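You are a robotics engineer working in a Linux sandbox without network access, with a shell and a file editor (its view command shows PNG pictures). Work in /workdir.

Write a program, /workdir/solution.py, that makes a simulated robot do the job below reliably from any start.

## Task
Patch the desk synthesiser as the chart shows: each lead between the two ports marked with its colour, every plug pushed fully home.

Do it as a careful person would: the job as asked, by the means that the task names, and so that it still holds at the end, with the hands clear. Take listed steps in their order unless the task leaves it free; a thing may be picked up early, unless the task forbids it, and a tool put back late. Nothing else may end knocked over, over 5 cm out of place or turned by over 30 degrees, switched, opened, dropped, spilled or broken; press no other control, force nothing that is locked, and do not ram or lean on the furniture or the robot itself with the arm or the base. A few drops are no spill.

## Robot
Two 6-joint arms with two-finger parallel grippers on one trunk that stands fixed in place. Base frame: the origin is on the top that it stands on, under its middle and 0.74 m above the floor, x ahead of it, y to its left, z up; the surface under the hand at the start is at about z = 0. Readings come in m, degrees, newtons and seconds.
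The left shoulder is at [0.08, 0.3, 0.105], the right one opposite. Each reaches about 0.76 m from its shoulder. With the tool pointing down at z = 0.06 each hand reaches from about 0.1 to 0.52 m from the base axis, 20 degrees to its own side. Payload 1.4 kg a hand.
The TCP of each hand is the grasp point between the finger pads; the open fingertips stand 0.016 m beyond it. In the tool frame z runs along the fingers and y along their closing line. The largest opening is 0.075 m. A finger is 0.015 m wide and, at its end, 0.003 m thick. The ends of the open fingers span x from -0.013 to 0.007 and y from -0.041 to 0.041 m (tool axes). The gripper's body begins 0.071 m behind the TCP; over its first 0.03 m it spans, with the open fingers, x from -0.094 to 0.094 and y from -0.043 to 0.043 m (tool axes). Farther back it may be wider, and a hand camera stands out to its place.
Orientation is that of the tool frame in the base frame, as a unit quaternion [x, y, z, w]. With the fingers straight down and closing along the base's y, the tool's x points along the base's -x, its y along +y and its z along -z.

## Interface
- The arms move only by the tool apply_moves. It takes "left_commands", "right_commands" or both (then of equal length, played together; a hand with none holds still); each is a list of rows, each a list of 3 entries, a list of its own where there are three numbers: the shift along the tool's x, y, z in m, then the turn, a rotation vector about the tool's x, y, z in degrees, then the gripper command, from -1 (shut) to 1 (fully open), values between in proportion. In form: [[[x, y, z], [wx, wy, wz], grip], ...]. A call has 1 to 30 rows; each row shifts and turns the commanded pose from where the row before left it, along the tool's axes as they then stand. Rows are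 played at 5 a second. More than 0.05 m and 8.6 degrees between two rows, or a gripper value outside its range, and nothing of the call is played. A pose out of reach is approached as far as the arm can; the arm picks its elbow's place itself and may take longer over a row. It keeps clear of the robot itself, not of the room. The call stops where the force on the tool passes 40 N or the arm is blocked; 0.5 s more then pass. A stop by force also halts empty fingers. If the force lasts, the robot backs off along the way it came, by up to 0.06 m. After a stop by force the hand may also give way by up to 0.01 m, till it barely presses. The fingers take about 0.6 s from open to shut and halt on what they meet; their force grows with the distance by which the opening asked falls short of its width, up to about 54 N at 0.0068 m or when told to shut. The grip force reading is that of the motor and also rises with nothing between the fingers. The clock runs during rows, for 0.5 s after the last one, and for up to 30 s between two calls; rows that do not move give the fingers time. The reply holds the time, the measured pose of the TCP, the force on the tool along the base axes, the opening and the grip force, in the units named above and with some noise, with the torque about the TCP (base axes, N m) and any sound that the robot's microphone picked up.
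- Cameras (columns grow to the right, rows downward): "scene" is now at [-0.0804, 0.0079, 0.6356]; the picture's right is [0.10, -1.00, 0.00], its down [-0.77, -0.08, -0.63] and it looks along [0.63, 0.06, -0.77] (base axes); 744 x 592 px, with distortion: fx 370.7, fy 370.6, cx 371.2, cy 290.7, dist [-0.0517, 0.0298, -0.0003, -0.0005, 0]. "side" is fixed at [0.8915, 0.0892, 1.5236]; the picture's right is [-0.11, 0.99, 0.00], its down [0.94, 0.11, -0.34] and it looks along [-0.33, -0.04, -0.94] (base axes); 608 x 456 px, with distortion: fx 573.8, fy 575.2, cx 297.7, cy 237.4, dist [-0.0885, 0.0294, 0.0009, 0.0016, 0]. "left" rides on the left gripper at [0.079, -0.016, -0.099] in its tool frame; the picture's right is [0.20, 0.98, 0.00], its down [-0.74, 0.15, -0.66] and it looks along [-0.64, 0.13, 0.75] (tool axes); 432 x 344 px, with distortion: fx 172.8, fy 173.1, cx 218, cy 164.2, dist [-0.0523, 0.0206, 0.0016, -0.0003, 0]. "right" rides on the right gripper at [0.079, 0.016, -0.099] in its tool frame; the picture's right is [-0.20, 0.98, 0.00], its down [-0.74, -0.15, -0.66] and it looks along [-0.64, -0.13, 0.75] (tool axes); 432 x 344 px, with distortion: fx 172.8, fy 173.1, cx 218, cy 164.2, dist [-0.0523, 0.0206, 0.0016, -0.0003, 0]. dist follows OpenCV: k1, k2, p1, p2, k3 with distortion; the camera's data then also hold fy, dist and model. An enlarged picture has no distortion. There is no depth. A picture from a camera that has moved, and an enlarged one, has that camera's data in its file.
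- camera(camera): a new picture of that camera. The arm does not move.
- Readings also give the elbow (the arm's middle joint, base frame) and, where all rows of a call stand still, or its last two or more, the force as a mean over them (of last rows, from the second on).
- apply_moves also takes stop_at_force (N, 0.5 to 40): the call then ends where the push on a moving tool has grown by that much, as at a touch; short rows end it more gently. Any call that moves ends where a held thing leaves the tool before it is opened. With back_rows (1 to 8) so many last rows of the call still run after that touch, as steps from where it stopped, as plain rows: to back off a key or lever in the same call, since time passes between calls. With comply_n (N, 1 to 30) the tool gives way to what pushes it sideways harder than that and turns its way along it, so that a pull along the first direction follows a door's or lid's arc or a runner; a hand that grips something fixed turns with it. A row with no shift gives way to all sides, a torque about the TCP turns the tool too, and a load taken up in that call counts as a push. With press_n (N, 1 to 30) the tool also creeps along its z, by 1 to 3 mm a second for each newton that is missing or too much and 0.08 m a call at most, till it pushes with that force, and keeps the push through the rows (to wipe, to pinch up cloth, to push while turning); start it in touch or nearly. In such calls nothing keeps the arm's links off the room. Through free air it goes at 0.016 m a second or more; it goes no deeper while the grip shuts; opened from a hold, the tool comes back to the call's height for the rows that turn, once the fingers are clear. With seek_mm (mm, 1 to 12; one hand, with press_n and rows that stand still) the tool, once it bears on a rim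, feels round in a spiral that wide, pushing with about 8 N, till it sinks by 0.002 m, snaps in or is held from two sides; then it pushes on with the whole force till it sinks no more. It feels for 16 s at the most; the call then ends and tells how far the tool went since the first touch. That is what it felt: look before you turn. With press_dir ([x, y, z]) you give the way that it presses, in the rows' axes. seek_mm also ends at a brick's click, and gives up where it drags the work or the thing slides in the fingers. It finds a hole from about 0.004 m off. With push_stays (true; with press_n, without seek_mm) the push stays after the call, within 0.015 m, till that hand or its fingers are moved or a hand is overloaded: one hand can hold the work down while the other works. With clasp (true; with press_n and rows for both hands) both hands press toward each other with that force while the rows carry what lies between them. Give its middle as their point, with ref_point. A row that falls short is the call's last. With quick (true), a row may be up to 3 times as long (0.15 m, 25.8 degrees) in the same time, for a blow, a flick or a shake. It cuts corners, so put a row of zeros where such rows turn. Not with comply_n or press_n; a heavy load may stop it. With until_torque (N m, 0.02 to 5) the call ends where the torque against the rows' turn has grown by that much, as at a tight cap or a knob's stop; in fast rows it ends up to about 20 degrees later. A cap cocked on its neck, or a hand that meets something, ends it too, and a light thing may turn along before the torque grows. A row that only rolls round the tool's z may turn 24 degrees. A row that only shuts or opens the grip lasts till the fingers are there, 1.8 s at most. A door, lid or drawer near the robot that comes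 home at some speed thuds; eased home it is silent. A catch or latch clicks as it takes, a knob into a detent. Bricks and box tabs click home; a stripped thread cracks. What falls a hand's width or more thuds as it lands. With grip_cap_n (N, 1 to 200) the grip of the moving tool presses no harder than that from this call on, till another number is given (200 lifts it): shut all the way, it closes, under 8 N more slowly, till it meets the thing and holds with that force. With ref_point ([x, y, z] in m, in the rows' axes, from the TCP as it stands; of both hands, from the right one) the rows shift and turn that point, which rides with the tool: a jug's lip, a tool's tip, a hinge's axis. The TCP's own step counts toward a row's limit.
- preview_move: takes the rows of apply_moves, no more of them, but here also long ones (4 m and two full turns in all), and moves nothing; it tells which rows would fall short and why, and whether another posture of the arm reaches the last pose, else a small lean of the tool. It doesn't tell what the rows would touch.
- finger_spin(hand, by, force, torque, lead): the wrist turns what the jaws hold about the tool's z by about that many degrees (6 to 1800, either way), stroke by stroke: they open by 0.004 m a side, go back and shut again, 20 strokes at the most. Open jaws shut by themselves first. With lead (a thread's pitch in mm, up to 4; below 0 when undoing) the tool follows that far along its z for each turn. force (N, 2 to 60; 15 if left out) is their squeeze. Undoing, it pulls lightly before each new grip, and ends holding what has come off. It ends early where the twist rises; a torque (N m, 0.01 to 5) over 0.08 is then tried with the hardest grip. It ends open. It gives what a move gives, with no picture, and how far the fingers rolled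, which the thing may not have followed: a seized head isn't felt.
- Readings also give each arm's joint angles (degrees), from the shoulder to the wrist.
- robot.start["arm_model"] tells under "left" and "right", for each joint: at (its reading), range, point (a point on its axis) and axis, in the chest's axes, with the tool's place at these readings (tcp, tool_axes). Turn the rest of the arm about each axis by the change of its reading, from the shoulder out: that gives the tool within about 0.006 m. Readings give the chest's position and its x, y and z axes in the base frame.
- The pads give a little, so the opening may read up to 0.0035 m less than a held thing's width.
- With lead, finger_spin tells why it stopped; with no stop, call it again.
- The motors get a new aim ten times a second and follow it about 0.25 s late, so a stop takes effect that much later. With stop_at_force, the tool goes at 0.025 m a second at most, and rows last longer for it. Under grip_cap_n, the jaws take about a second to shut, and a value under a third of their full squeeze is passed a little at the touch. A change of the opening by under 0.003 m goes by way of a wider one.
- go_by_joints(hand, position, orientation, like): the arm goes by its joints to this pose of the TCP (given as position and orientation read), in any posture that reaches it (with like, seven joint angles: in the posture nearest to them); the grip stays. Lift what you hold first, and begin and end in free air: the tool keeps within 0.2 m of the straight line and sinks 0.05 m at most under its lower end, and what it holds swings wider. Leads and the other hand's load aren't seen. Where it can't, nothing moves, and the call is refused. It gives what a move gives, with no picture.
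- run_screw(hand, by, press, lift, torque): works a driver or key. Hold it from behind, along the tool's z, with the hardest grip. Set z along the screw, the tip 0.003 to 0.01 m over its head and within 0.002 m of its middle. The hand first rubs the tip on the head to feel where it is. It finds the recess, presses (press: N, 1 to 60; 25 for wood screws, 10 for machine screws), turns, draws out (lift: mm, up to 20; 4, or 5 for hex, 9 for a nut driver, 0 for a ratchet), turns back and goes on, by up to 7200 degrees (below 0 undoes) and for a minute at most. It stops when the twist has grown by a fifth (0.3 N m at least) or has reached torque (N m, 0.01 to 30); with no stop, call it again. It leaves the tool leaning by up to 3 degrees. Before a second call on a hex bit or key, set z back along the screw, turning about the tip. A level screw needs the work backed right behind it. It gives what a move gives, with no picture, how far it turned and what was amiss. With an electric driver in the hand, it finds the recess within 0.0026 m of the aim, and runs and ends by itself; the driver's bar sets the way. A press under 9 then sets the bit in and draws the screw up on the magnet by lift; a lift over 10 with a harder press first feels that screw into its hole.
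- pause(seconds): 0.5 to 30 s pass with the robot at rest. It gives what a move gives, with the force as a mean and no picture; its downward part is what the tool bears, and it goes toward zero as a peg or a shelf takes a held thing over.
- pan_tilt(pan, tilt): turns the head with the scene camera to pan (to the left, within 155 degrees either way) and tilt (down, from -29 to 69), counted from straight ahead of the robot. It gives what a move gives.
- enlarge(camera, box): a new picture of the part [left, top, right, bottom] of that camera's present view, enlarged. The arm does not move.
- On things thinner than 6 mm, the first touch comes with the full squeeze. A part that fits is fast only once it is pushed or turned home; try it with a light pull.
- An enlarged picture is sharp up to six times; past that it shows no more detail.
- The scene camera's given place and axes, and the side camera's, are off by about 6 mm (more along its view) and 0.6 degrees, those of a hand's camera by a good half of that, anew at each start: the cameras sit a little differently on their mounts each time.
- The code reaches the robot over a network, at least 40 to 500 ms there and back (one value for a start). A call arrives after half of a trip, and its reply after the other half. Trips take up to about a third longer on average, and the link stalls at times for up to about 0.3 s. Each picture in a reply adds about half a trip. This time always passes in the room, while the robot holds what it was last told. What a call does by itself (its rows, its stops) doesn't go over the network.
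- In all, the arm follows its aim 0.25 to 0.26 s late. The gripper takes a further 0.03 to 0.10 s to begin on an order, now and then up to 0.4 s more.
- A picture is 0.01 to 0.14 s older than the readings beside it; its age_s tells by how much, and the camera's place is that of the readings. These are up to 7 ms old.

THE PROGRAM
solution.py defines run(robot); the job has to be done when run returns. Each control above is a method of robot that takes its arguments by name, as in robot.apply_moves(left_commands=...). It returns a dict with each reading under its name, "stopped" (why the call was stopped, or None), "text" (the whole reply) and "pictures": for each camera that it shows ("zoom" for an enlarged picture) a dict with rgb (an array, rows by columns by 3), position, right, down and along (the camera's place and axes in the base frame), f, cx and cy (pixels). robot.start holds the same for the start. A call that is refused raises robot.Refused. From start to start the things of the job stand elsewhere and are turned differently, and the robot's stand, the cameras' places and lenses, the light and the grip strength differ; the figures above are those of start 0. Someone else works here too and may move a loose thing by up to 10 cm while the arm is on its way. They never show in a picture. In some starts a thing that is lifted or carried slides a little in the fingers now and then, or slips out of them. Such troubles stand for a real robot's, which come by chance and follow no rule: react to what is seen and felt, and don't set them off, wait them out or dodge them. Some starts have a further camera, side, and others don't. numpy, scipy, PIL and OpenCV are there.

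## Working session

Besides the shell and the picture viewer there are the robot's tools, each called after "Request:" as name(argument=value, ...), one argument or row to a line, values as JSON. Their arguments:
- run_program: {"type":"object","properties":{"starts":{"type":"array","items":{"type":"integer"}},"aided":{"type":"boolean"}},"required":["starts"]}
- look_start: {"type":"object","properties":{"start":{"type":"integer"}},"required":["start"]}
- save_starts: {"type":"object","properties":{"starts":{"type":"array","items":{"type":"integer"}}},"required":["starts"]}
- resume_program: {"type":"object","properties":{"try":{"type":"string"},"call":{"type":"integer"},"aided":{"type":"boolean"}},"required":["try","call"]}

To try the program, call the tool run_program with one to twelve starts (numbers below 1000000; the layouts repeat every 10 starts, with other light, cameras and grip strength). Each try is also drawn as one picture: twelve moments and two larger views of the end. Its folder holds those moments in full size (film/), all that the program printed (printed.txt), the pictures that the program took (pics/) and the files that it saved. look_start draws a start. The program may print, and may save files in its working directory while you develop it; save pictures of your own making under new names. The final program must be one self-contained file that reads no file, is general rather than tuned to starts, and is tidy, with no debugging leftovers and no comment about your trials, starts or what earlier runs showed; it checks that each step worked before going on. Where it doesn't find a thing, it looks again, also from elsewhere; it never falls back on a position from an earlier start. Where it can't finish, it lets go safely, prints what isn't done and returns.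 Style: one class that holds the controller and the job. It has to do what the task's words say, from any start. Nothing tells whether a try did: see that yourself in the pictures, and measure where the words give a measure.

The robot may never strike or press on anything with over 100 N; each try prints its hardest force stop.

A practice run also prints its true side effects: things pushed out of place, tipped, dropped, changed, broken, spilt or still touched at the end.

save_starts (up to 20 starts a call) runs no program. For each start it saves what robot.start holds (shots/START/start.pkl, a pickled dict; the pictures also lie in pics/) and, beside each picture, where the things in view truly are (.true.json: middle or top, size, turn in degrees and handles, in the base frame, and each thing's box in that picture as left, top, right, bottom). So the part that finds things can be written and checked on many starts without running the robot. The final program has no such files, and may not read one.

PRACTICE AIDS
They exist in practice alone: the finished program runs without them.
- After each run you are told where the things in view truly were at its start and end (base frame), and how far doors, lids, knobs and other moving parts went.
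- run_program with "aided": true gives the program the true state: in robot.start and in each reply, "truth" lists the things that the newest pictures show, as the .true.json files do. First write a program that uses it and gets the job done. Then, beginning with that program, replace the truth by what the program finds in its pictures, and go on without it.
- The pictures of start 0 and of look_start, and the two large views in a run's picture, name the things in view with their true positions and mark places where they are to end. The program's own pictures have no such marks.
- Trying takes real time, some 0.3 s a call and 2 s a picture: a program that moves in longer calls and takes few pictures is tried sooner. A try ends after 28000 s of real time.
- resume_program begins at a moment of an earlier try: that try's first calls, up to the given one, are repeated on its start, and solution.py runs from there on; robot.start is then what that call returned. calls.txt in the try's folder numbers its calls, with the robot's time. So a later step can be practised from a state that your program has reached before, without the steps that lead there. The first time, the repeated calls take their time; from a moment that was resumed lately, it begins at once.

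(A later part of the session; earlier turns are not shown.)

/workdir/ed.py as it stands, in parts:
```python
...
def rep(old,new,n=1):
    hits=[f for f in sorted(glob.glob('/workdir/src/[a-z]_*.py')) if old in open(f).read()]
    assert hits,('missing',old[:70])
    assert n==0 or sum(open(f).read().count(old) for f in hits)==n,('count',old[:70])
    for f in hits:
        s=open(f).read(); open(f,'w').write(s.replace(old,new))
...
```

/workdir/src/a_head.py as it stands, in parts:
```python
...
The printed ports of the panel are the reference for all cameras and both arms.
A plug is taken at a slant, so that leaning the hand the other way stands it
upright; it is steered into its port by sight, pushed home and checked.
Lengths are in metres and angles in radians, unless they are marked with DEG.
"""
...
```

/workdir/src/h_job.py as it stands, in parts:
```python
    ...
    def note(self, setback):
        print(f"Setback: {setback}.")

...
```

```bash
cd /workdir && cat src/h_job.py dev.py x1.py mk.sh ed.py lg.py
```

```text
    # The job

    def pick(self, ends):
        """Takes up the plug of a lead that is next in turn; a standing one is the easiest to take."""
        self.track_panel()
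        choices = [plug for plug in ends if plug.port is not None and (plug.mate.port is None or not plug.home)]
        if not choices:
            self.survey(ends)
            choices = [plug for plug in ends if plug.point is not None]
        if not choices:
            raise Setback(f"the {ends[0].colour} lead was not found")
        plug = min(choices, key=lambda plug: self.plan(plug).cost)
        plan = self.take(plug)
        plug.pushes += plug.port == plug.goal
        if plug.mate.port is not None and plug.port == plug.goal and plug.pushes < 2:
            self.push(plan.arm, self.hole(plug.goal) + plan.drift)
            self.let_go(plan.arm)
            self.inspect(plug)
        else:
            self.lift(plan.arm)

    def meeting_spot(self):
        return np.array([0.4, np.clip(self.synth[1, 3] - 0.01, -0.03, 0.03), PANEL_Z + ALOFT + 0.045])

    def share(self, arm):
        """Lets the mate of the held plug hang, for the other hand to take it."""
        arm.grasp.offers += 1
        self.hang(arm, self.meeting_spot())
        self.catch(self.other(arm), arm.held.mate, self.meeting_spot())
        arm.grasp.offers = 0
        self.arms["right"].held.goal, self.arms["left"].held.goal = sorted(self.wanted[arm.held.colour])
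        self.sight_held(self.other(arm))

    def line_up(self):
        """Brings both held plugs upright side by side, the one that has to go farthest over its port; returns its arm."""
        lower, upper = sorted(self.arms.values(), key=lambda arm: self.tip(arm)[2])
        self.hover(upper, self.tip(lower) + 0.12 * upper.side * Y)
        first = min(self.arms.values(), key=lambda arm: arm.side * PORTS[arm.held.goal, 1])
        shift = self.hole(self.port_for(first)) - self.tip(first)
        for arm in sorted(self.arms.values(), key=lambda arm: -arm.side * shift[1]):
            self.hover(arm, self.tip(arm) + shift)
        return first

    def insert(self, arm):
        """Puts the held plug home, or else part of the way into a port for this or the other hand to take it anew."""
        plug = arm.held
        self.sight_held(arm)
        hole = self.enter(arm, self.port_for(arm))
        self.push(arm, hole)
        if not plug.home and self.regrip(arm, hole):
            if plug.port != plug.goal:
                return self.lift(arm)
            self.push(arm, hole)
        self.let_go(arm)
        self.inspect(plug)

    def advance(self, ends):
        """Does the next step with a lead, whichever that is for what the hands hold."""
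        holding = [arm for arm in self.arms.values() if arm.held]
        awkward = [arm for arm in holding if len(arm.grasp.entries) > 2 or not 0 < self.slant(arm) < 71 * DEG]
        if not holding:
            self.pick(ends)
        elif len(holding) == 2 and awkward:
            self.hand_over(awkward[0], self.other(awkward[0]), self.meeting_spot())
        elif len(holding) == 2:
            self.insert(self.line_up())
        elif holding[0].held.mate.port is None and holding[0].grasp.offers < 3:
            self.share(holding[0])
        elif awkward:
            self.set_down(holding[0])
        else:
            self.insert(holding[0])

    def recover(self, ends):
        """After a setback, notes which plugs are lost, raises those still held and draws the other hands back."""
        for arm in self.arms.values():
            if arm.held and self.opening(arm) < 0.009:
                arm.held.point = None if arm.held.port is None else arm.held.point
                arm.held = None
        for arm in self.arms.values():
            with contextlib.suppress(Setback):
                if not arm.held or arm.held.port is not None:
                    self.let_go(arm)
                elif self.tip(arm)[2] < ALOFT:
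                    self.rise(arm, self.raised(arm, self.tool(arm), 0, PANEL_Z + self.headroom(arm.held) - self.tip(arm)[2]))
        for plug in ends:
            if plug.port is not None:
                self.inspect(plug)

    def patch(self, colour):
        """Works at one lead till both its plugs are home, or else lays it down."""
        ends, setbacks = [plug for plug in self.plugs if plug.colour == colour], 0
        for _ in range(40):
            if setbacks > 7 or all(plug.home for plug in ends):
                break
            try:
                self.advance(ends)
            except Setback as setback:
                self.note(setback)
                setbacks += 1
                self.recover(ends)
        for arm in self.arms.values():
            if arm.held:
                with contextlib.suppress(Setback):
                    self.set_down(arm)
                with contextlib.suppress(Setback):
                    self.let_go(arm)

    def note(self, setback):
        print(f"Setback: {setback}.")

    def work(self):
        """Patches all leads, looks them over and mends what is amiss; says what remains undone."""
        try:
            self.prepare()
            for _ in range(3):
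                for colour in self.lead_order():
                    self.patch(colour)
                self.track_panel()
                for plug in self.plugs:
                    if plug.port is not None:
                        self.inspect(plug)
                if all(plug.home for plug in self.plugs):
                    break
        except Setback as setback:
            self.note(setback)
        undone = sorted({plug.colour for plug in self.plugs if not plug.home}) if self.plugs else list(COLOURS)
        print(f"Not patched: {', '.join(undone)}." if undone else "All leads are patched.")


def run(robot):
    Patcher(robot).work()


import pickle as _pk, time as _time, os as _os, traceback as _tb
np.set_printoptions(precision=4,suppress=True,linewidth=250)
_log=open('log.txt','w'); _t0=_time.time()
def log(*a):
    _log.write(' '.join(str(x) for x in a)+'\n'); _log.flush()
_limit=[1e9]
class _Spy:
    def __init__(s,r): s.r=r; s.start=r.start; s.Refused=r.Refused; s.n=0; s.truth=None
    def __getattr__(s,k):
        def f(**kw):
            if _time.time()-_t0>_limit[0]: raise RuntimeError('late')
            out=getattr(s.r,k)(**kw); s.n+=1
            if out.get('truth'): s.truth=out['truth']
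            if k=='apply_moves':
                extra=[l for l in out['text'].split('\n') if l.strip() and not l.startswith(('left_','right_','chest','head','time','stops so far')) and 'allow a turn' not in l]
                if extra: log('      TEXT',s.n,extra)
            return out
        return f
def _truth(self,colour,near=None):
    t=[x for x in self.robot.truth or [] if x['name']==colour+' patch plug']
    if near is not None: t=sorted(t,key=lambda x:norm(np.array(x['centre'])-near))[:1]
    return [(list(map(float,x['centre'])),x.get('tilt')) for x in t]
def _wrap(name,after=None,before=None):
    f=getattr(Patcher,name,None)
    if f is None: return
    def g(self,*a,**k):
        if before: before(self,*a,**k)
        r=f(self,*a,**k)
        if after: after(self,r,*a,**k)
        return r
    setattr(Patcher,name,g)
def _short(x):
    if isinstance(x,list): return x[0].colour
    if hasattr(x,'hand'): return x.hand
    if hasattr(x,'mate'): return f'{x.colour}@{x.point} ax {None if x.axis is None else x.axis.round(2)} port {x.port}'
    if isinstance(x,float): return round(x/DEG)
    return x
def _stamp(self): return '[#%d t%.0f r%.0f]'%(self.robot.n,self.reading['time'],_time.time()-_t0)
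for _n in ('calibrate','study_chart','enter','seat','push','survey','hand_over','set_down','let_go','take','advance','hang','catch','hover','line_up','insert'):
    _wrap(_n,before=lambda self,*a,_n=_n,**k: log(_stamp(self),_n,*map(_short,a)))
def _looked(self,v,*a): v.n=self.robot.n; v.sig=int((v.rgb*255).round().astype(int).sum())
_wrap('look',_looked)
_wrap('register',lambda self,r,v,*a: log('      reg',v.n,r,(1000*((v.frame-v.f0)@[0,0,.125,1])[:3]).round(1)),lambda self,v,*a: setattr(v,'f0',v.frame))
_wrap('read_chart',lambda self,r,v: (log('chart',v.n,r,self.wanted,None if self.chart is None else (self.chart[:3,3],self.chart[0,1]/DEG)),_dump(self,'chart',[v],None)))
_os.makedirs('fits',exist_ok=True)
def _state(self): return {k:v for k,v in self.__dict__.items() if k not in('robot','reading','lenses','marks')}
def _dump(self,kind,views,args):
    vs=[SimpleNamespace(**{k:x for k,x in v.__dict__.items() if k not in('rgb','layers')}) for v in views]
    _dump.k=getattr(_dump,'k',0)+1
    _pk.dump((kind,vs,args,self.robot.truth,_state(self)),open('fits/%04d_%s_%d.pkl'%(self.robot.n,kind,_dump.k),'wb'))
def _fit(f): return f'c {f.point-0.004*f.axis} ax {f.axis.round(2)} tilt {np.degrees(np.arccos(-f.axis[2])):.0f} dr {(f.drift*1000).round(1)} sc {f.body:.2f} {f.shaft:.2f}'
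_depth=[0]
def _edge(self,f,views,colour,point,axis,ties=(),*a,**k):
    if not _depth[0]:
        log('      fit',[v.n for v in views],_fit(f),_truth(self,colour,f.point)); _dump(self,'fit',views,(colour,point,axis,ties,[f]))
_wrap('edge_fit',_edge)
def _spotted(self,f,view,colour,resting):
    _depth[0]=0; log('      ray',view.n,colour,_fit(f),_truth(self,colour,f.point)); _dump(self,'ray',[view],(colour,resting,[f]))
_wrap('fit_on_ray',_spotted,lambda *a: _depth.__setitem__(0,1))
def _refitted(self,f,views,plug):
    _depth[0]=0; log('      refit',[v.n for v in views],_fit(f),_truth(self,plug.colour,f.point)); _dump(self,'refit',views,(plug,[f]))
_wrap('refit',_refitted,lambda *a: _depth.__setitem__(0,1))
_wrap('plan',lambda self,r,plug: log('    plan',_short(plug),'goal',plug.goal,'->',r.arm.hand,'slant %.0f angle %.0f cost %.1f'%(r.slant/DEG,r.angle/DEG,r.cost)))
_wrap('gauge',lambda self,r,plug: log('    gauge',self.robot.n,plug.colour,plug.port,plug.home,'h %.1f sc %.2f'%(r[0]*1000,r[1]),_truth(self,plug.colour,plug.point)))
_wrap('bear',lambda self,r,arm,goal,F: log('        bear',self.robot.n,F,'tip',(1000*(self.tip(arm)-PANEL_Z*Z)).round(1),'F',self.reading[arm.hand+'_ft_force']))
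_wrap('sight_held',lambda self,r,arm,*a: log('      held',(1000*self.middle(arm.grasp)).round(1),'slant %.1f skew %.1f'%(np.arctan2(arm.grasp.axis[0],arm.grasp.axis[2])/DEG,arm.grasp.axis[1]/DEG),'' if not a else ('miss',(1000*(self.tip(arm)-r)).round(1)),arm.grasp.shown,'q',(self.joints(arm)/DEG).round()))
def _steered(self,r,arm,now,goal,*a):
    T=self.tool(arm); h=arm.hand
    log('        steer',self.robot.n,(1000*(goal-now)[:3,3]).round(1),'moved',(1000*(T-self._was)[:3,3]).round(1),'lag',((self.solve(arm,arm.command)-self.joints(arm))/DEG).round(1),'F',self.reading[h+'_ft_force'])
_wrap('steer',_steered,lambda self,arm,*a: setattr(self,'_was',self.tool(arm)))
_wrap('set_fingers',lambda self,r,arm,*a,**k: log('      fingers',self.robot.n,a,self.opening(arm),self.reading[arm.hand+'_grasp_force']))
def save(self,name):
    d=dict(self.__dict__); d.pop('robot'); _pk.dump(d,open(f'state_{name}.pkl','wb')); log(_stamp(self),'SAVED',name)
def restore(robot,path):
    P=Patcher.__new__(Patcher); P.__dict__.update(_pk.load(open(path,'rb'))); P.robot=_Spy(robot)
    return upgrade(P)
Patcher.note=lambda self,s: log(_stamp(self),'SETBACK',s)
def _snap(self,*a):
    _snap.k=getattr(_snap,'k',0)+1; save(self,'%d'%self.robot.n)
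_wrap('advance',before=_snap)

_os.makedirs('snaps',exist_ok=True)
def snap(self,tag,at=None,r=0.2):
    v=self.look('scene',self.synth[:3,3]+0.12*Z if at is None else at,r)
    cv2.imwrite('snaps/%04d_%s.jpg'%(self.robot.n,tag),(v.rgb[...,::-1]*255).astype('u1'))
def snapping(*names):
    for n in names: _wrap(n,lambda self,*a,n=n,**k: snap(self,n))
_wrap('dip',lambda self,r,*a: log('      dip',r))
_wrap('travel',lambda self,r,arm,goal: log('        travel',self.robot.n,arm.hand,(goal/DEG).round(),'span %.3f'%self.span(arm,self.tool(arm)),'open',self.opening(arm)))
def _hung(self,f,views,plug):
    _depth[0]=0; arm=self.arms[views[0].camera]; colour,spot=plug.colour,plug.point
    if not f: log('      hanging',[v.n for v in views],None); return
    log('      hanging',[v.n for v in views],_fit(f),_truth(self,colour,f.point),'off',(1000*(self.middle(f)+f.drift*[1,0,1]-out_of(self.tool(arm),PINCH))*[1,-arm.side,1]).round()); _dump(self,'hang',views,(colour,spot,[f]))
_wrap('spot_hanging',_hung,lambda *a: _depth.__setitem__(0,1))
_fails=[0,2]
def _note(self,s):
    log(_stamp(self),'SETBACK',s); snap(self,'setback'); _fails[0]+=1
    if _fails[0]>=_fails[1]: raise RuntimeError('enough')
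Patcher.note=_note
_wrap('glide',lambda self,r,arm,*a: log('        glide',self.robot.n,arm.hand[0],'z %.0f'%(1000*self.tool(arm)[2,3]),'lag',((self.solve(arm,arm.command)-self.solve(arm,self.read_pose(arm)))/DEG).round(1),'F',self.reading[arm.hand+'_ft_force'],'held' if arm.held else 'free'))
_wrap('seek_hanging',lambda self,r,views,plug,spot: (log('      seek',[v.n for v in views],r,(1000*(plug.point-spot)).round(),plug.axis.round(2),_truth(self,plug.colour,plug.point)),_dump(self,'seek',views,(plug.colour,spot,[SimpleNamespace(point=plug.point,axis=plug.axis)]))))
for _n in ('regrip','stir','lift','rise'):
    _wrap(_n,before=lambda self,*a,_n=_n,**k: log(_stamp(self),_n,a[0].hand))
def upgrade(P):
    for p in P.plugs: p.__dict__.setdefault('pushes',0)
    for a in P.arms.values():
        if hasattr(a,'grasp'): a.grasp.__dict__.setdefault('entries',[]); a.grasp.__dict__.setdefault('offers',0)
    return P
_wrap('panel_moved',lambda self,r: (log(_stamp(self),'MOVED',(1000*(self.synth-self.mat)[:2,3]).round(),'%.1f'%((self.synth-self.mat)[1,0]/DEG)),snap(self,'moved')) if r else 0)
def run(robot):
  try:
    _fails[1]=7
    P=Patcher(_Spy(robot))
    _wrap('prepare',lambda self,r:(save(self,'prep'),log('synth',self.synth[:3,3],self.synth[1,0]/DEG,[a.errors[9:11] for a in self.arms.values()])))
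    snapping('catch','hand_over','enter','let_go')
    _limit[0]=4200
    P.work()
    log('all' if all(p.home for p in P.plugs) else 'not done',_stamp(P))
  except Exception: log(_tb.format_exc())
#!/bin/bash
cd /workdir; cat src/[a-z]_*.py dev.py $1 > solution.py; python3 -m py_compile solution.py && echo built
import re,glob
def rep(old,new,n=1):
    hits=[f for f in sorted(glob.glob('/workdir/src/[a-z]_*.py')) if old in open(f).read()]
    assert hits,('missing',old[:70])
    assert n==0 or sum(open(f).read().count(old) for f in hits)==n,('count',old[:70])
    for f in hits:
        s=open(f).read(); open(f,'w').write(s.replace(old,new))
def meth(name,new):
    """replace a whole method"""
    for f in sorted(glob.glob('/workdir/src/[a-z]_*.py')):
        s=open(f).read()
        m=re.search(r'(    @staticmethod\n)?    def '+name+r'\(.*?(?=^    (def|@|#) ?|^def |\Z)',s,re.S|re.M)
        if m and (m.start()==0 or s[m.start()-1]=='\n'):
            open(f,'w').write(s[:m.start()]+(new.strip('\n')+'\n\n' if new.strip() else '')+s[m.end():]); return
    raise Exception('no '+name)
"""one-line story of each try"""
import sys,glob,re
short={'does not go into its port':'noentry','does not keep still':'notstill','is not between the fingers':'missed','does not show':'noshow','is no longer where it was':'gone','sits too askew in the fingers':'askew','lies where no hand can take it':'notake','has slipped from':'SLIP','ports do not show':'nopanel','was not found':'notfound','come out':'stuck'}
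for d in sorted(glob.glob(f'runs/{sys.argv[1]}'+('' if '_' in sys.argv[1] else '*')),key=lambda d:int(d.split('start')[-1])):
    out=[]; L=open(d+'/log.txt').read().split('\n'); lastt=''; col=''
    for l in L:
        m=re.match(r'\[#(\d+) t(\d+) r(\d+)\] (\w+) ?(.*)',l)
        if m:
            k=m[4]; last=m
            if k=='advance' and m[5]!=col: col=m[5]; out.append('\n  '+col)
            if k=='take': out.append('%sT'%m[1])
            elif k=='enter': out.append('%sE%s%s'%(m[1],m[5][0],m[5].split()[1]))
            elif k in('catch','hand_over','set_down','regrip'): out.append(m[1]+k[0].upper())
            elif k=='stir': out.append(m[1]+k)
            elif k=='MOVED': out.append(m[1]+'M'+re.sub(r'\.? +',',',m[5]))
            elif k=='SETBACK': out.append('%s!%s'%(m[1],next((v for s,v in short.items() if s in m[5]),m[5][4:90])))
        elif 'gauge' in l and 'File' not in l and 'self.' not in l:
            w=l.split()
            if w[4][0]=='F' or float(w[6])>1 or float(w[8])<.3: out.append('(%s%s %s %s)'%(w[4][0],w[3],w[6],w[8][1:]))
        elif 'TEXT' in l and "['heard: snap']" not in l:
            t=re.sub(r'\d+','',l)[:40]
            if t!=lastt: out.append('<%s>'%l.strip()[5:80])
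            lastt=t
        elif re.match(r'\w*(Error|Refused)',l) or l.startswith('not done') or l.startswith('all '): out.append(l[:100])
    print(d[9:],'t',last[2],'r',last[3],' '.join(out))
```

```bash
cd /workdir && cat src/c_vision.py src/f_steps.py
```

```text
    # Cameras

    @staticmethod
    def camera_pose(picture):
        axes = np.array([picture["right"], picture["down"], picture["along"]]).T
        return pose(picture["position"], Rotation.from_matrix(axes).as_matrix())

    def camera_frame(self, camera):
        if camera == "scene":
            return self.scene_fix @ self.camera_pose(self.lenses["scene"])
        arm = self.arms[camera]
        return self.tool(arm) @ arm.mount @ twist(arm.errors[12:])

    def look(self, camera, targets, margin=0.02):
        """An enlarged view of one or more places, as far as the camera takes them in."""
        lens, frame = self.lenses[camera], self.camera_frame(camera)
        whole = SimpleNamespace(frame=frame, f=lens["f"], centre=[lens["cx"], lens["cy"]])
        full = np.array(lens["rgb"].shape[1::-1])
        rim = np.reshape(targets, (-1, 1, 3)) + margin * np.r_[frame[:3, :2].T, -frame[:3, :2].T]
        rim = np.clip(project(whole, rim.reshape(-1, 3)), 0, full)
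        half = full / 2 * np.clip((np.ptp(rim, axis=0) / full).max(), 1 / 7, 1)
        middle = np.clip((rim.min(0) + rim.max(0)) / 2, half, full - half)
        box = np.r_[middle - half, middle + half].round().astype(int).tolist()
        picture = self.robot.enlarge(camera=camera, box=box)["pictures"]["zoom"]
        return SimpleNamespace(camera=camera, frame=frame, rgb=picture["rgb"].astype(np.float32) / 255,
                               f=picture["f"], centre=np.array([picture["cx"], picture["cy"]]), layers={},
                               hands=[(arm, self.tool(arm), self.opening(arm)) for arm in self.arms.values()])

    # Panel and chart

    @staticmethod
    def ink(view, frame, middle, half, step):
        """A face-on map of the dark print round a point of a plane."""
        xs, ys = (np.arange(-round(h / step), round(h / step) + 1) * step for h in half)
        points = out_of(frame, grid(xs, ys, [0])[:, :, 0] + middle)
        shown = in_picture(view, points)
        grey = sample(view, view.rgb, points).mean(-1)
        paper = cv2.morphologyEx(grey, cv2.MORPH_CLOSE, np.ones((int(0.011 / step) | 1,) * 2))
        return (paper - grey) / (paper + 0.08) * shown

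    @staticmethod
    def ring(step, radius, hole):
        reach = round(0.0108 / step)
        r = norm(grid(*[np.arange(-reach, reach + 1) * step] * 2))
        soft = max(0.0006, 0.8 * step)
        return (0.8 * ramp(hole - r, -soft / 2, soft / 2) + 0.6 * np.exp(-((r - radius) / soft) ** 2)).astype("f4")

    @staticmethod
    def best_shift(responses, spots, step):
        """Where a pattern of spots meets the most response, each in its map: mean and shift."""
        total = sum(np.roll(response, -(spot[:2] / step).round().astype(int), (0, 1))
                    for response, spot in zip(responses, spots)) / len(spots)
        index = np.unravel_index(total.argmax(), total.shape)
        return total.max(), np.append((index - (np.array(total.shape) - 1) / 2) * step, 0)

    @staticmethod
    def widened(response):
        return cv2.GaussianBlur(cv2.dilate(np.maximum(response, 0) ** 2, np.ones((7, 7))), (0, 0), 1.5)

    def search_panel(self, view, guess, reach, turns):
        """The pose near the guess at which the panel's marks show best in this view."""
        ink, responses = self.ink(view, guess, 0, (reach + 0.09, reach + 0.14), 0.0008), []
        for _, pattern in self.marks:
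            pattern = cv2.GaussianBlur(pattern, (3, 3), 0)[::2, ::2]
            padded = np.pad(ink, [(size // 2, (size - 1) // 2) for size in pattern.shape])
            responses.append(self.widened(cv2.matchTemplate(padded, pattern, cv2.TM_CCOEFF_NORMED)))
        spots = np.array([middle for middle, _ in self.marks])
        fits = [(*self.best_shift(responses, spots @ turn(Z, yaw).T, 0.0008), yaw) for yaw in turns]
        _, shift, yaw = max(fits, key=lambda fit: fit[0])
        return guess @ pose(shift, turn(Z, yaw))

    def match_marks(self, view, synth, reach, least=0.66):
        """The panel's marks that show within reach of where they should, and their pixels."""
        step, found, pixels = 0.0004, [], []
        for middle, pattern in self.marks:
            half = (np.array(pattern.shape) // 2) * step
            if not in_picture(view, out_of(synth, middle + grid([-1, 1], [-1, 1], [0]) * [*half, 0] * 0.7)).all():
                continue
            match = cv2.matchTemplate(self.ink(view, synth, middle, half + reach, step), pattern, cv2.TM_CCOEFF_NORMED)
            i, j = np.unravel_index(match.argmax(), match.shape)
            if match[i, j] < least or not (0 < i < len(match) - 1 and 0 < j < match.shape[1] - 1):
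                continue
            fine = [(a - c) / min(2 * (a - 2 * b + c), -1e-9)
                    for a, b, c in (match[i - 1:i + 2, j], match[i, j - 1:j + 2])]
            shift = (np.add((i, j), fine) - (np.array(match.shape) - 1) / 2) * step
            found.append(middle)
            pixels.append(project(view, out_of(synth, middle + [*shift, 0])))
        return np.reshape(found, (-1, 3)), np.reshape(pixels, (-1, 2))

    def register(self, view, slack=0.003):
        """Corrects the view's pose by the marks on the panel; returns how many of them agree."""
        first, motion = view.frame, np.zeros(6)
        spread = np.repeat([slack, 3 * slack], 3)

        def misses(motion):
            view.frame = first @ twist(motion * spread)
            return np.r_[(project(view, out_of(self.synth, found)) - pixels).ravel() / 0.4, motion]

        for reach in (0.014, 0.003):
            found, pixels = self.match_marks(view, self.synth, reach)
            for loss in ("soft_l1", "cauchy"):
                motion = least_squares(misses, motion, loss=loss, f_scale=1.5, max_nfev=40).x
            agreeing = (norm(misses(motion)[:-6].reshape(-1, 2)) < 3).sum()
        if agreeing < 2:
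            view.frame = first
        return agreeing

    def find_panel(self):
        """Finds the synthesiser, corrects the head camera by it and learns its lettering."""
        ahead = pose([0.43, 0, PANEL_Z])
        for pan, tilt in ((0, 55), (-20, 50), (20, 50), (0, 40)):
            self.reading = self.robot.pan_tilt(pan=pan, tilt=tilt)
            self.lenses["scene"] = self.robot.camera(camera="scene")["pictures"]["scene"]
            view = self.look("scene", ahead[:3, 3], 0.28)
            self.marks = [(port, self.ring(0.0004, 0.0081, 0.0038)) for port in PORTS]
            self.synth = self.search_panel(view, ahead, 0.2, np.arange(-40, 41, 2) * DEG)
            view = self.look("scene", self.synth[:3, 3], 0.13)
            if self.follow_panel(view, self.synth) and self.register(view) >= 12:
                self.scene_fix = view.frame @ np.linalg.inv(self.camera_pose(self.lenses["scene"]))
                for label in np.r_[PORTS + 0.0175 * X, PORTS[::3] - 0.027 * X]:
                    self.marks.append((label, self.ink(view, self.synth, label, (0.0072, 0.018), 0.0004)))
                self.mat = self.synth
                return
        raise Setback("the synthesiser was not found")

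    def follow_panel(self, view, guess):
        """Slides and turns the synthesiser's pose on the desk till it fits a head camera view."""
        found, pixels = self.match_marks(view, guess, 0.008)
        if len(found) < 5:
            return False

        def moved(slide):
            return guess @ pose([*slide[:2], 0], turn(Z, slide[2]))

        fit = least_squares(lambda slide: (project(view, out_of(moved(slide), found)) - pixels).ravel(),
                            np.zeros(3), loss="soft_l1")
        if np.median(abs(fit.fun)) > 4:
            return False
        self.synth = moved(fit.x)
        return True

    def track_panel(self):
        """Checks where the synthesiser stands now."""
        view = self.look("scene", self.synth[:3, 3], 0.13)
        if not self.follow_panel(view, self.synth):
            guess = self.search_panel(self.look("scene", self.synth[:3, 3], 0.25), self.synth, 0.13, np.arange(-30, 31, 2) * DEG)
            view = self.look("scene", guess[:3, 3], 0.13)
            if not self.follow_panel(view, guess):
                raise Setback("the synthesiser's ports do not show")
        for plug in self.plugs:
            if plug.port is not None:
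                plug.point = np.append(self.hole(plug.port)[:2], plug.point[2])

    def panel_moved(self):
        """Whether the synthesiser has left the place where it was last seen."""
        before = out_of(self.synth, PORTS)
        try:
            self.track_panel()
        except Setback:
            return True
        return norm(out_of(self.synth, PORTS) - before).max() > 0.003

    def hole(self, port):
        return out_of(self.synth, PORTS[port])

    def learn_errors(self, arm, view):
        """Refits the arm's errors to all camera poses that the panel has shown so far."""
        arm.sightings.append((self.joints(arm), view.frame))
        joints, frames = map(np.array, zip(*arm.sightings))
        spread = np.repeat([2 * DEG, 0.009, 0.002, 0.003, 0.005, 0.4 * DEG], [9, 2, 1, 2, 1, 3])
        probes = np.array([[0, 0, 0.04, 1], [0.06, 0, 0.16, 1], [-0.06, 0, 0.16, 1], [0, -0.08, 0.16, 1]]).T

        def misses(errors):
            cameras = self.true_pose(arm, joints, errors * spread) @ arm.mount @ twist((errors * spread)[12:])
            return np.r_[((cameras - frames) @ probes)[:, :3].ravel() / 0.0007, errors]

        arm.errors = least_squares(misses, arm.errors / spread, loss="soft_l1", f_scale=2).x * spread

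    def read_chart(self, view):
        """Finds the chart in a view and notes the colour that it gives each port."""
        step, fits = 0.001, []
        for x, yaw in itertools.product(np.arange(0.2, 0.33, 0.012), np.arange(-12, 13, 3) * DEG):
            sheet = pose([x, 0, 0], turn(Z, yaw) @ SHEET_AXES) @ pose([-0.15, 0, 0])
            response = self.widened(self.dot_response(view, sheet, (0.15, 0.32), step))
            score, shift = self.best_shift(itertools.repeat(response), SHEET_DOTS + 0.15 * X, step)
            fits.append((score - abs(shift[0]), sheet @ pose(shift + 0.15 * X)))
        sheet = max(fits, key=lambda fit: fit[0])[1]
        spots, scores = [], []
        for spot in SHEET_DOTS:
            response = self.dot_response(view, sheet @ pose(spot), (0.018, 0.018), step / 2)
            index = np.unravel_index(response.argmax(), response.shape)
            spots.append(spot + np.append(np.subtract(index, len(response) // 2) * step / 2, 0))
            scores.append(response.max())
        pixels = project(view, out_of(sheet, np.array(spots)))

        def standing(place):
            return pose([*place[:2], 0], turn(Z, place[2]) @ SHEET_AXES)

        fit = least_squares(lambda place: (project(view, out_of(standing(place), SHEET_DOTS)) - pixels).ravel(),
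                            [*sheet[:2, 3], 0], loss="soft_l1")
        if min(scores[:15]) < 0.3 or np.median(abs(fit.fun)) > 2.5:
            return False
        patch = grid([-1, 0, 1], [-1, 0, 1], [0]).reshape(-1, 3) * 0.003
        spots = np.array(spots)[:, None] + patch
        fill = np.median(sample(view, view.rgb, out_of(sheet, spots)), 1)
        beside = np.concatenate([spots + 0.018 * Y, spots - 0.018 * Y], 1)
        paper = np.percentile(sample(view, view.rgb, out_of(sheet, beside)).mean(-1), 70, axis=1)
        likeness = np.array([self.colour_map(fill[None], colour, 2)[0] for colour in COLOURS])
        likeness[-1] *= ramp(fill.mean(1) / (paper + 0.001), 0.8, 1.2)
        rows, ports = linear_sum_assignment(np.repeat(likeness[:, :15], 2, 0), maximize=True)
        if likeness[rows // 2, ports].min() < 0.1:
            return False
        self.chart = standing(fit.x)
        self.wanted = dict(zip(COLOURS, ports.reshape(-1, 2).tolist()))
        return True

    @staticmethod
    def dot_response(view, sheet, half, step):
        """A face-on map of how much each place of the sheet looks like the middle of a dot."""
        xs, ys = (np.arange(-round(h / step), round(h / step) + 1) * step for h in half)
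        image = sample(view, view.rgb, out_of(sheet, grid(xs, ys, [0])[:, :, 0])).min(-1)
        down, across = np.gradient(cv2.GaussianBlur(image, (0, 0), 0.0006 / step))
        slope = (down + 1j * across) ** 2
        slope /= abs(slope) + (12 * step) ** 2
        offsets = grid(*[np.arange(-round(0.012 / step), round(0.012 / step) + 1) * step] * 2) @ [1, 1j]
        rim = np.exp(-((abs(offsets) - 0.0085) / 0.0016) ** 2)
        rim = rim / rim.sum() * np.exp(2j * np.angle(offsets))
        return sum(cv2.matchTemplate(part(slope).astype("f4"), part(rim).astype("f4"), cv2.TM_CCORR)
                   for part in (np.real, np.imag))

    # Getting ready

    def viewpoints(self, arm, targets):
        """Safe postures that show the hand's camera most of the targets past the shut fingers.

        Returns their joints, the camera's place from the targets' middle, and the share that shows.
        """
        joints = self.random.uniform([-75, -16, 22, -60, -82, -112], [75, 60, 120, 82, 82, 112], (60000, 6)) * DEG
        tools = self.chain(arm, joints + arm.errors[:6])[0]
        cameras = tools @ arm.mount
        local = (targets - cameras[:, None, :3, 3]) @ cameras[:, :3, :3]
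        across, down = np.moveaxis(local[..., :2] / np.maximum(local[..., 2:], 1e-3), -1, 0)
        fingers = (down > -0.33) & (abs(across) < 0.3 + 0.55 * down + 0.3 * (down > 0.3))
        share = ((abs(across) < 1.2) & (abs(down) < 0.93) & ~fingers).mean(1)
        able = share > 0.5
        if not self.wanted:
            able &= -arm.side * joints[:, 0] < 20 * DEG
        able[able] = (self.clearance(arm, joints[able], 0.01) > 0.045) & (self.brush(arm, joints[able]) == 0)
        if not able.any():
            raise Setback(f"the {arm.hand} hand finds no place to look from")
        return joints[able], cameras[able, :3, 3] - targets.mean(0), share[able]

    def calibrate(self, arm):
        """Looks at the panel from unlike postures to learn where the hand truly is."""
        options, eyes, share = self.viewpoints(arm, out_of(self.synth, PORTS))
        options = options[(share > 0.85) & (norm(eyes) < 0.33) & (unit(eyes)[:, 2] > 0.45)]
        visited = [self.joints(arm)]
        while len(arm.sightings) < 7:
            if len(visited) > 14 or not len(options):
                raise Setback(f"the {arm.hand} hand's camera does not make out the panel")
            visited.append(options[np.argmax(norm((options[:, None] - visited) * [2, 2, 1, 1, 1, 1]).min(1))])
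            self.travel(arm, visited[-1])
            view = self.look(arm.hand, out_of(self.synth, PORTS), 0.03)
            if len(arm.sightings) < 4:
                seen = self.search_panel(view, self.synth, 0.05, np.arange(-8, 9, 2) * DEG)
                view.frame = self.synth @ np.linalg.inv(seen) @ view.frame
            if self.register(view, 0.01) >= 4 and self.register(view) >= 10:
                self.learn_errors(arm, view)

    def study_chart(self):
        """Reads the chart, which stands between the arms and faces away from the head."""
        targets = out_of(self.chart, grid([-0.22, -0.155, -0.09], np.linspace(-0.23, 0.11, 7), [0]).reshape(-1, 3))
        for attempt in range(8):
            arm = self.arms["right" if attempt % 2 else "left"]
            with contextlib.suppress(Setback):
                options, eyes, share = self.viewpoints(arm, targets)
                self.travel(arm, options[np.argmax(3 * share + unit(eyes) @ SHEET_AXES[:, 2])])
                self.read_chart(self.look(arm.hand, targets))
            self.rest(arm)
            if self.wanted:
                return
        raise Setback("the chart could not be read")

    def prepare(self):
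        self.find_panel()
        for arm in self.arms.values():
            arm.grip = -0.9
            self.rest(arm)
        for arm in self.arms.values():
            self.calibrate(arm)
            self.rest(arm)
        self.study_chart()
        for colour in self.wanted:
            ends = [SimpleNamespace(colour=colour, point=None, axis=None, port=None, goal=None, home=False, pushes=0)
                    for _ in range(2)]
            ends[0].mate, ends[1].mate = ends[::-1]
            self.plugs += ends

    # Finding the leads

    def survey(self, loose):
        """Looks for the plugs of a loose lead till one is found that a hand can take."""
        found = []
        for guesses in self.search_rounds(loose[0].colour):
            self.spot_plugs(loose[0].colour, guesses, found)
            for plug, fit in itertools.zip_longest(loose, found):
                plug.point, plug.axis = (fit.point, fit.axis) if fit else (None, None)
            if any(np.isfinite(self.plan(plug).cost) for plug in loose[:len(found)]):
                break

    def search_rounds(self, colour):
        """Guesses at loose plugs: in the head camera's view, then in the hands' views."""
        middles = [np.array([0.4, y, MAT_Z + BODY_RADIUS]) for y in (-0.44, 0, 0.44)]
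        self.overview = self.overview or [self.look("scene", middle, 0.24) for middle in middles]
        yield [guess for view, middle in zip(self.overview, middles) for guess in self.likely_plugs(view, colour, middle, 0.3)]
        patches = [out_of(self.synth, np.array(place)) for place in
                   ([0.11, -0.09, -0.04], [0.11, 0.09, -0.04], [-0.02, 0, 0], [-0.02, -0.28, -0.04], [-0.02, 0.28, -0.04])]
        patches = [np.array([x, y, 0.01]) for x in (0.2, 0.42, 0.02) for y in (0.53, -0.53)] + patches
        known = [plug.point for plug in self.plugs if plug.colour == colour and plug.point is not None]
        if known:
            patches = [patch for patch in sorted(patches, key=lambda patch: norm(patch - known[0])) if norm(patch - known[0]) < 0.5]
        for patch in patches:
            arm = self.arms["left" if patch[1] > self.synth[1, 3] - 0.01 else "right"]
            with contextlib.suppress(Setback):
                options, eyes, share = self.viewpoints(arm, patch + grid([-0.1, 0, 0.1], [-0.1, 0, 0.1], [0]).reshape(-1, 3))
                cost = 10 * norm(eyes - [0.02, 0, 0.25]) - 5 * share + 0.3 * norm(options - self.joints(arm))
                self.reach(arm, options[cost.argmin()], 0.004)
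                yield self.likely_plugs(self.look(arm.hand, patch, 0.2), colour, patch, 0.2)

    def close_views(self, arm, target, radius=0.05):
        return [self.look(camera, target, radius) for camera in (arm.hand, "scene")]

    def refit(self, views, plug):
        """Fits a loose plug anew in close views, near where it was thought to be."""
        def place(tries):
            axes = unit(axis + tries[:, 3:])
            return middle + tries[:, :3] + axes * BODY / 2, axes

        middle, axis, middles = self.middle(plug), plug.axis, []
        for view, spread in zip(views, ((0.005, 0.15), (0.003, 0.04))):
            point, axis = self.scatter_fit([view], plug.colour, place, np.repeat(spread, 3))
            middle = point - axis * BODY / 2
            middles.append(middle)
        fit = self.edge_fit(views, plug.colour, point, axis, (), middles[0] - middle, 0.002)
        return self.rested(views, plug.colour, fit, 0.002)

    def seek_hanging(self, views, plug, spot):
        """Looks for a plug that hangs anywhere near the spot: in the head's view, then along its lines of sight."""
        def best_tilts(view):
            axes = turn(unit((spot - view.frame[:3, 3]) * [1, 1, 0]), np.arange(-24, 25, 8) * DEG) @ -Z
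            scores = np.array([self.hanging_scores(view, plug.colour, points, axis, 0.0025) for axis in axes])
            return scores.max(0), axes[scores.argmax(0)]

        points = spot + grid([0], np.arange(-0.15, 0.15, 0.003), np.arange(-0.11, 0.16, 0.006)).reshape(-1, 3)
        points = points[np.argsort(-best_tilts(views[1])[0])[:12], None] + np.arange(-2, 3)[:, None] * 0.008 * Z
        points = points + np.arange(-0.16, 0.16, 0.0035)[:, None, None, None] * unit(points - views[1].frame[:3, 3])
        points = points[points[..., 2] > spot[2] - 0.04]
        (near, near_axes), (far, far_axes) = map(best_tilts, views)
        best = np.argmax(near * far)
        plug.point, plug.axis = points[best], unit(near_axes[best] + far_axes[best] + Z)
        return near[best] > 0.08 and far[best] > 0.04

    def spot_hanging(self, views, plug):
        """Fits a hanging plug anew near where it was; gives nothing if the hand's camera does not show it there."""
        points = plug.point + 0.0015 * grid(np.arange(-12, 13), np.arange(-12, 13), np.arange(-9, 10))
        near = self.hanging_scores(views[0], plug.colour, points, plug.axis, 0.0014)
        far = self.plug_scores(views[1], plug.colour, points, plug.axis, 0.0011).mean(-1)
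        best = np.unravel_index(np.argmax(near ** 0.5 * (0.2 + maximum_filter(far, 4))), near.shape)
        other = points.reshape(-1, 3)[np.argmax(far * np.exp(-(norm(points - points[best]) / 0.012) ** 2))]
        ties = [(station, Y, other[1] + station * plug.axis[1], 0.0007) for station in (SHAFT, -BODY)]
        if near[best] > 0.025:
            return self.edge_fit(views, plug.colour, other, plug.axis, ties, points[best] - other, 0.002)

    def gauge(self, plug):
        """How far the plug's shoulder stands above its port, and how well it shows there: 0 if the port is empty."""
        view = self.look("scene", self.hole(plug.port) + 0.02 * Z, 0.08)
        self.register(view)
        heights = np.arange(-0.002, SHAFT - 0.005, 0.00025)
        scores = self.plug_scores(view, plug.colour, self.hole(plug.port) + heights[:, None] * Z, -Z, 0.0007)
        scores = np.delete(scores, np.r_[SHAFT_SIDES, TIP], 1).mean(1)
        empty = (norm(self.match_marks(view, self.synth, 0.002, 0.8)[0] - PORTS[plug.port]) < 0.001).any()
        return heights[scores.argmax()], 0 if empty else scores.max()

    def inspect(self, plug):
        """Checks by sight that a plug stands in its port, and how deep; a poor view does not gainsay its snap."""
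        height, score = self.gauge(plug)
        if score < (0.01 if plug.home else 0.12):
            plug.point, plug.port, plug.home = None, None, False
        elif not plug.home or score > 0.33 and height > 0.003:
            plug.point = self.hole(plug.port) + height * Z
            plug.home = plug.port == plug.goal and score > 0.33 and height < 0.001
```

```bash
cd /workdir && cat h12.py && timeout 300 python3 h12.py 028_start3 | head -60
```

```text
from off import *
import sys
for run in sys.argv[1:]:
    P=state(f'runs/{run}/state_prep.pkl'); plug=P.plugs[0]
    print(run,P.synth[:3,3])
    for arm in P.arms.values():
        for port in range(15):
            row=[]
            for s in (10,15,20,25,30,35,40,48,56,62):
                hs=-arm.side*HEADINGS[HEADINGS>0]
                tools=P.grasp_pose(P.hole(port)+(SHAFT-STEADY)*Z,-Z,np.array([[s*DEG]]),P.approaches(-Z,hs))
                plug.goal=port
                c=P.entry_cost(arm,tools,plug,port)[0]
                row.append('%3.1f@%3d'%(c.min(),abs(hs[c.argmin()]/DEG)) if np.isfinite(c.min()) else '   -   ')
            print(arm.hand[0],'%2d'%port,' '.join(row))
028_start3 [0.4549 0.0172 0.055 ]
l  0    -       -       -       -       -       -    2.9@ 75 0.5@ 95 1.9@ 50 4.1@ 50
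l  1    -       -       -       -       -       -       -    0.7@ 80    -       -   
l  2    -       -       -       -       -       -       -    1.4@ 65    -       -   
l  3    -       -       -       -    0.2@ 80 0.0@ 90 0.0@ 95 0.4@ 95 1.2@ 45 1.4@ 45
l  4    -       -       -       -    1.6@ 65 0.5@ 70 0.2@ 80 0.5@ 90    -       -   
l  5    -       -       -       -       -    2.3@ 50 1.0@ 59 0.7@ 75    -       -   
l  6    -       -    1.0@ 55 0.2@ 75 0.0@ 85 0.0@ 85 0.0@ 85 0.6@ 55 0.9@ 45 1.3@ 45
l  7    -       -    3.3@ 45 0.8@ 59 0.2@ 75 0.0@ 80 0.0@ 85 0.5@ 75    -       -   
l  8    -       -       -       -    1.7@ 50 0.6@ 59 0.2@ 70 0.5@ 75    -       -   
l  9    -    2.1@ 50 0.4@ 59 0.1@ 75 0.0@ 80 0.0@ 80 0.0@ 80 0.0@ 80 0.0@ 80 0.0@ 80
l 10    -       -    1.3@ 45 0.3@ 65 0.0@ 75 0.0@ 80 0.0@ 80 0.0@ 80 0.0@ 80 0.0@ 80
l 11    -       -       -    1.3@ 50 0.5@ 59 0.1@ 70 0.0@ 75 0.0@ 80 0.0@ 80 0.0@ 80
l 12    -    1.2@ 45 0.2@ 59 0.0@ 70 0.0@ 75 0.0@ 75 0.0@ 75 0.0@ 75 0.0@ 75 0.0@ 75
l 13    -    3.0@ 35 0.7@ 50 0.2@ 59 0.0@ 70 0.0@ 75 0.0@ 75 0.0@ 75 0.0@ 75 0.0@ 75
l 14    -       -    2.3@ 29 0.6@ 50 0.2@ 59 0.0@ 70 0.0@ 75 0.0@ 75 0.0@ 75 0.0@ 75
r  0    -       -    0.9@ 50 0.2@ 65 0.0@ 75 0.0@ 80 0.0@ 80 0.0@ 80 0.0@ 80 0.0@ 80
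r  1    -       -    2.4@ 40 0.6@ 55 0.1@ 65 0.0@ 75 0.0@ 80 0.0@ 80 0.0@ 80 0.0@ 80
r  2    -       -       -    1.8@ 35 0.6@ 55 0.2@ 65 0.1@ 75 0.0@ 80 0.0@ 80 0.0@ 80
r  3    -       -       -       -    0.1@ 75 0.0@ 85 0.0@ 85 0.0@ 85 0.0@ 85 0.0@ 85
r  4    -       -       -       -    0.3@ 65 0.1@ 75 0.0@ 85 0.0@ 85 0.0@ 85 0.0@ 85
r  5    -       -       -       -    4.5@ 55 0.7@ 59 0.3@ 70 0.1@ 80 0.0@ 85 0.0@ 85
r  6    -       -       -       -       -       -    0.7@ 59 0.8@ 55 1.1@ 45 1.3@ 45
r  7    -       -       -       -       -       -       -    0.6@ 75    -       -   
r  8    -       -       -       -       -       -       -    1.2@ 80    -       -   
r  9    -       -       -       -       -       -       -       -    3.6@ 50 3.4@ 50
r 10    -       -       -       -       -       -       -       -       -       -   
r 11    -       -       -       -       -       -       -       -       -       -   
r 12    -       -       -       -       -       -       -       -       -       -   
r 13    -       -       -       -       -       -       -       -       -       -   
r 14    -       -       -       -       -       -       -       -       -       -   
```

```bash
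cd /workdir && cat > p1.py <<'E'
from ed import *
rep('''        except Setback as setback:
            self.note(setback)
        undone''','''        except (Setback, self.robot.Refused) as setback:
            self.note(setback)
        undone''')
rep('''A plug is taken at a slant, so that leaning the hand the other way stands it
upright; it is steered into its port by sight, pushed home and checked.
''','''One hand takes a plug at a slant and holds it up, and the other catches the plug
that hangs from it, so that no loose end trails over the panel. Each hand stands
its plug upright, steers it into its port by sight and pushes it till it snaps.
A plug that is not held well for its own port is stood in a free one and taken anew.
''')
E
python3 p1.py && sed -i 's/_limit\[0\]=4200/_limit[0]=5200/' x1.py && ./mk.sh x1.py && cp -r src src_v5
```

```text
built
```

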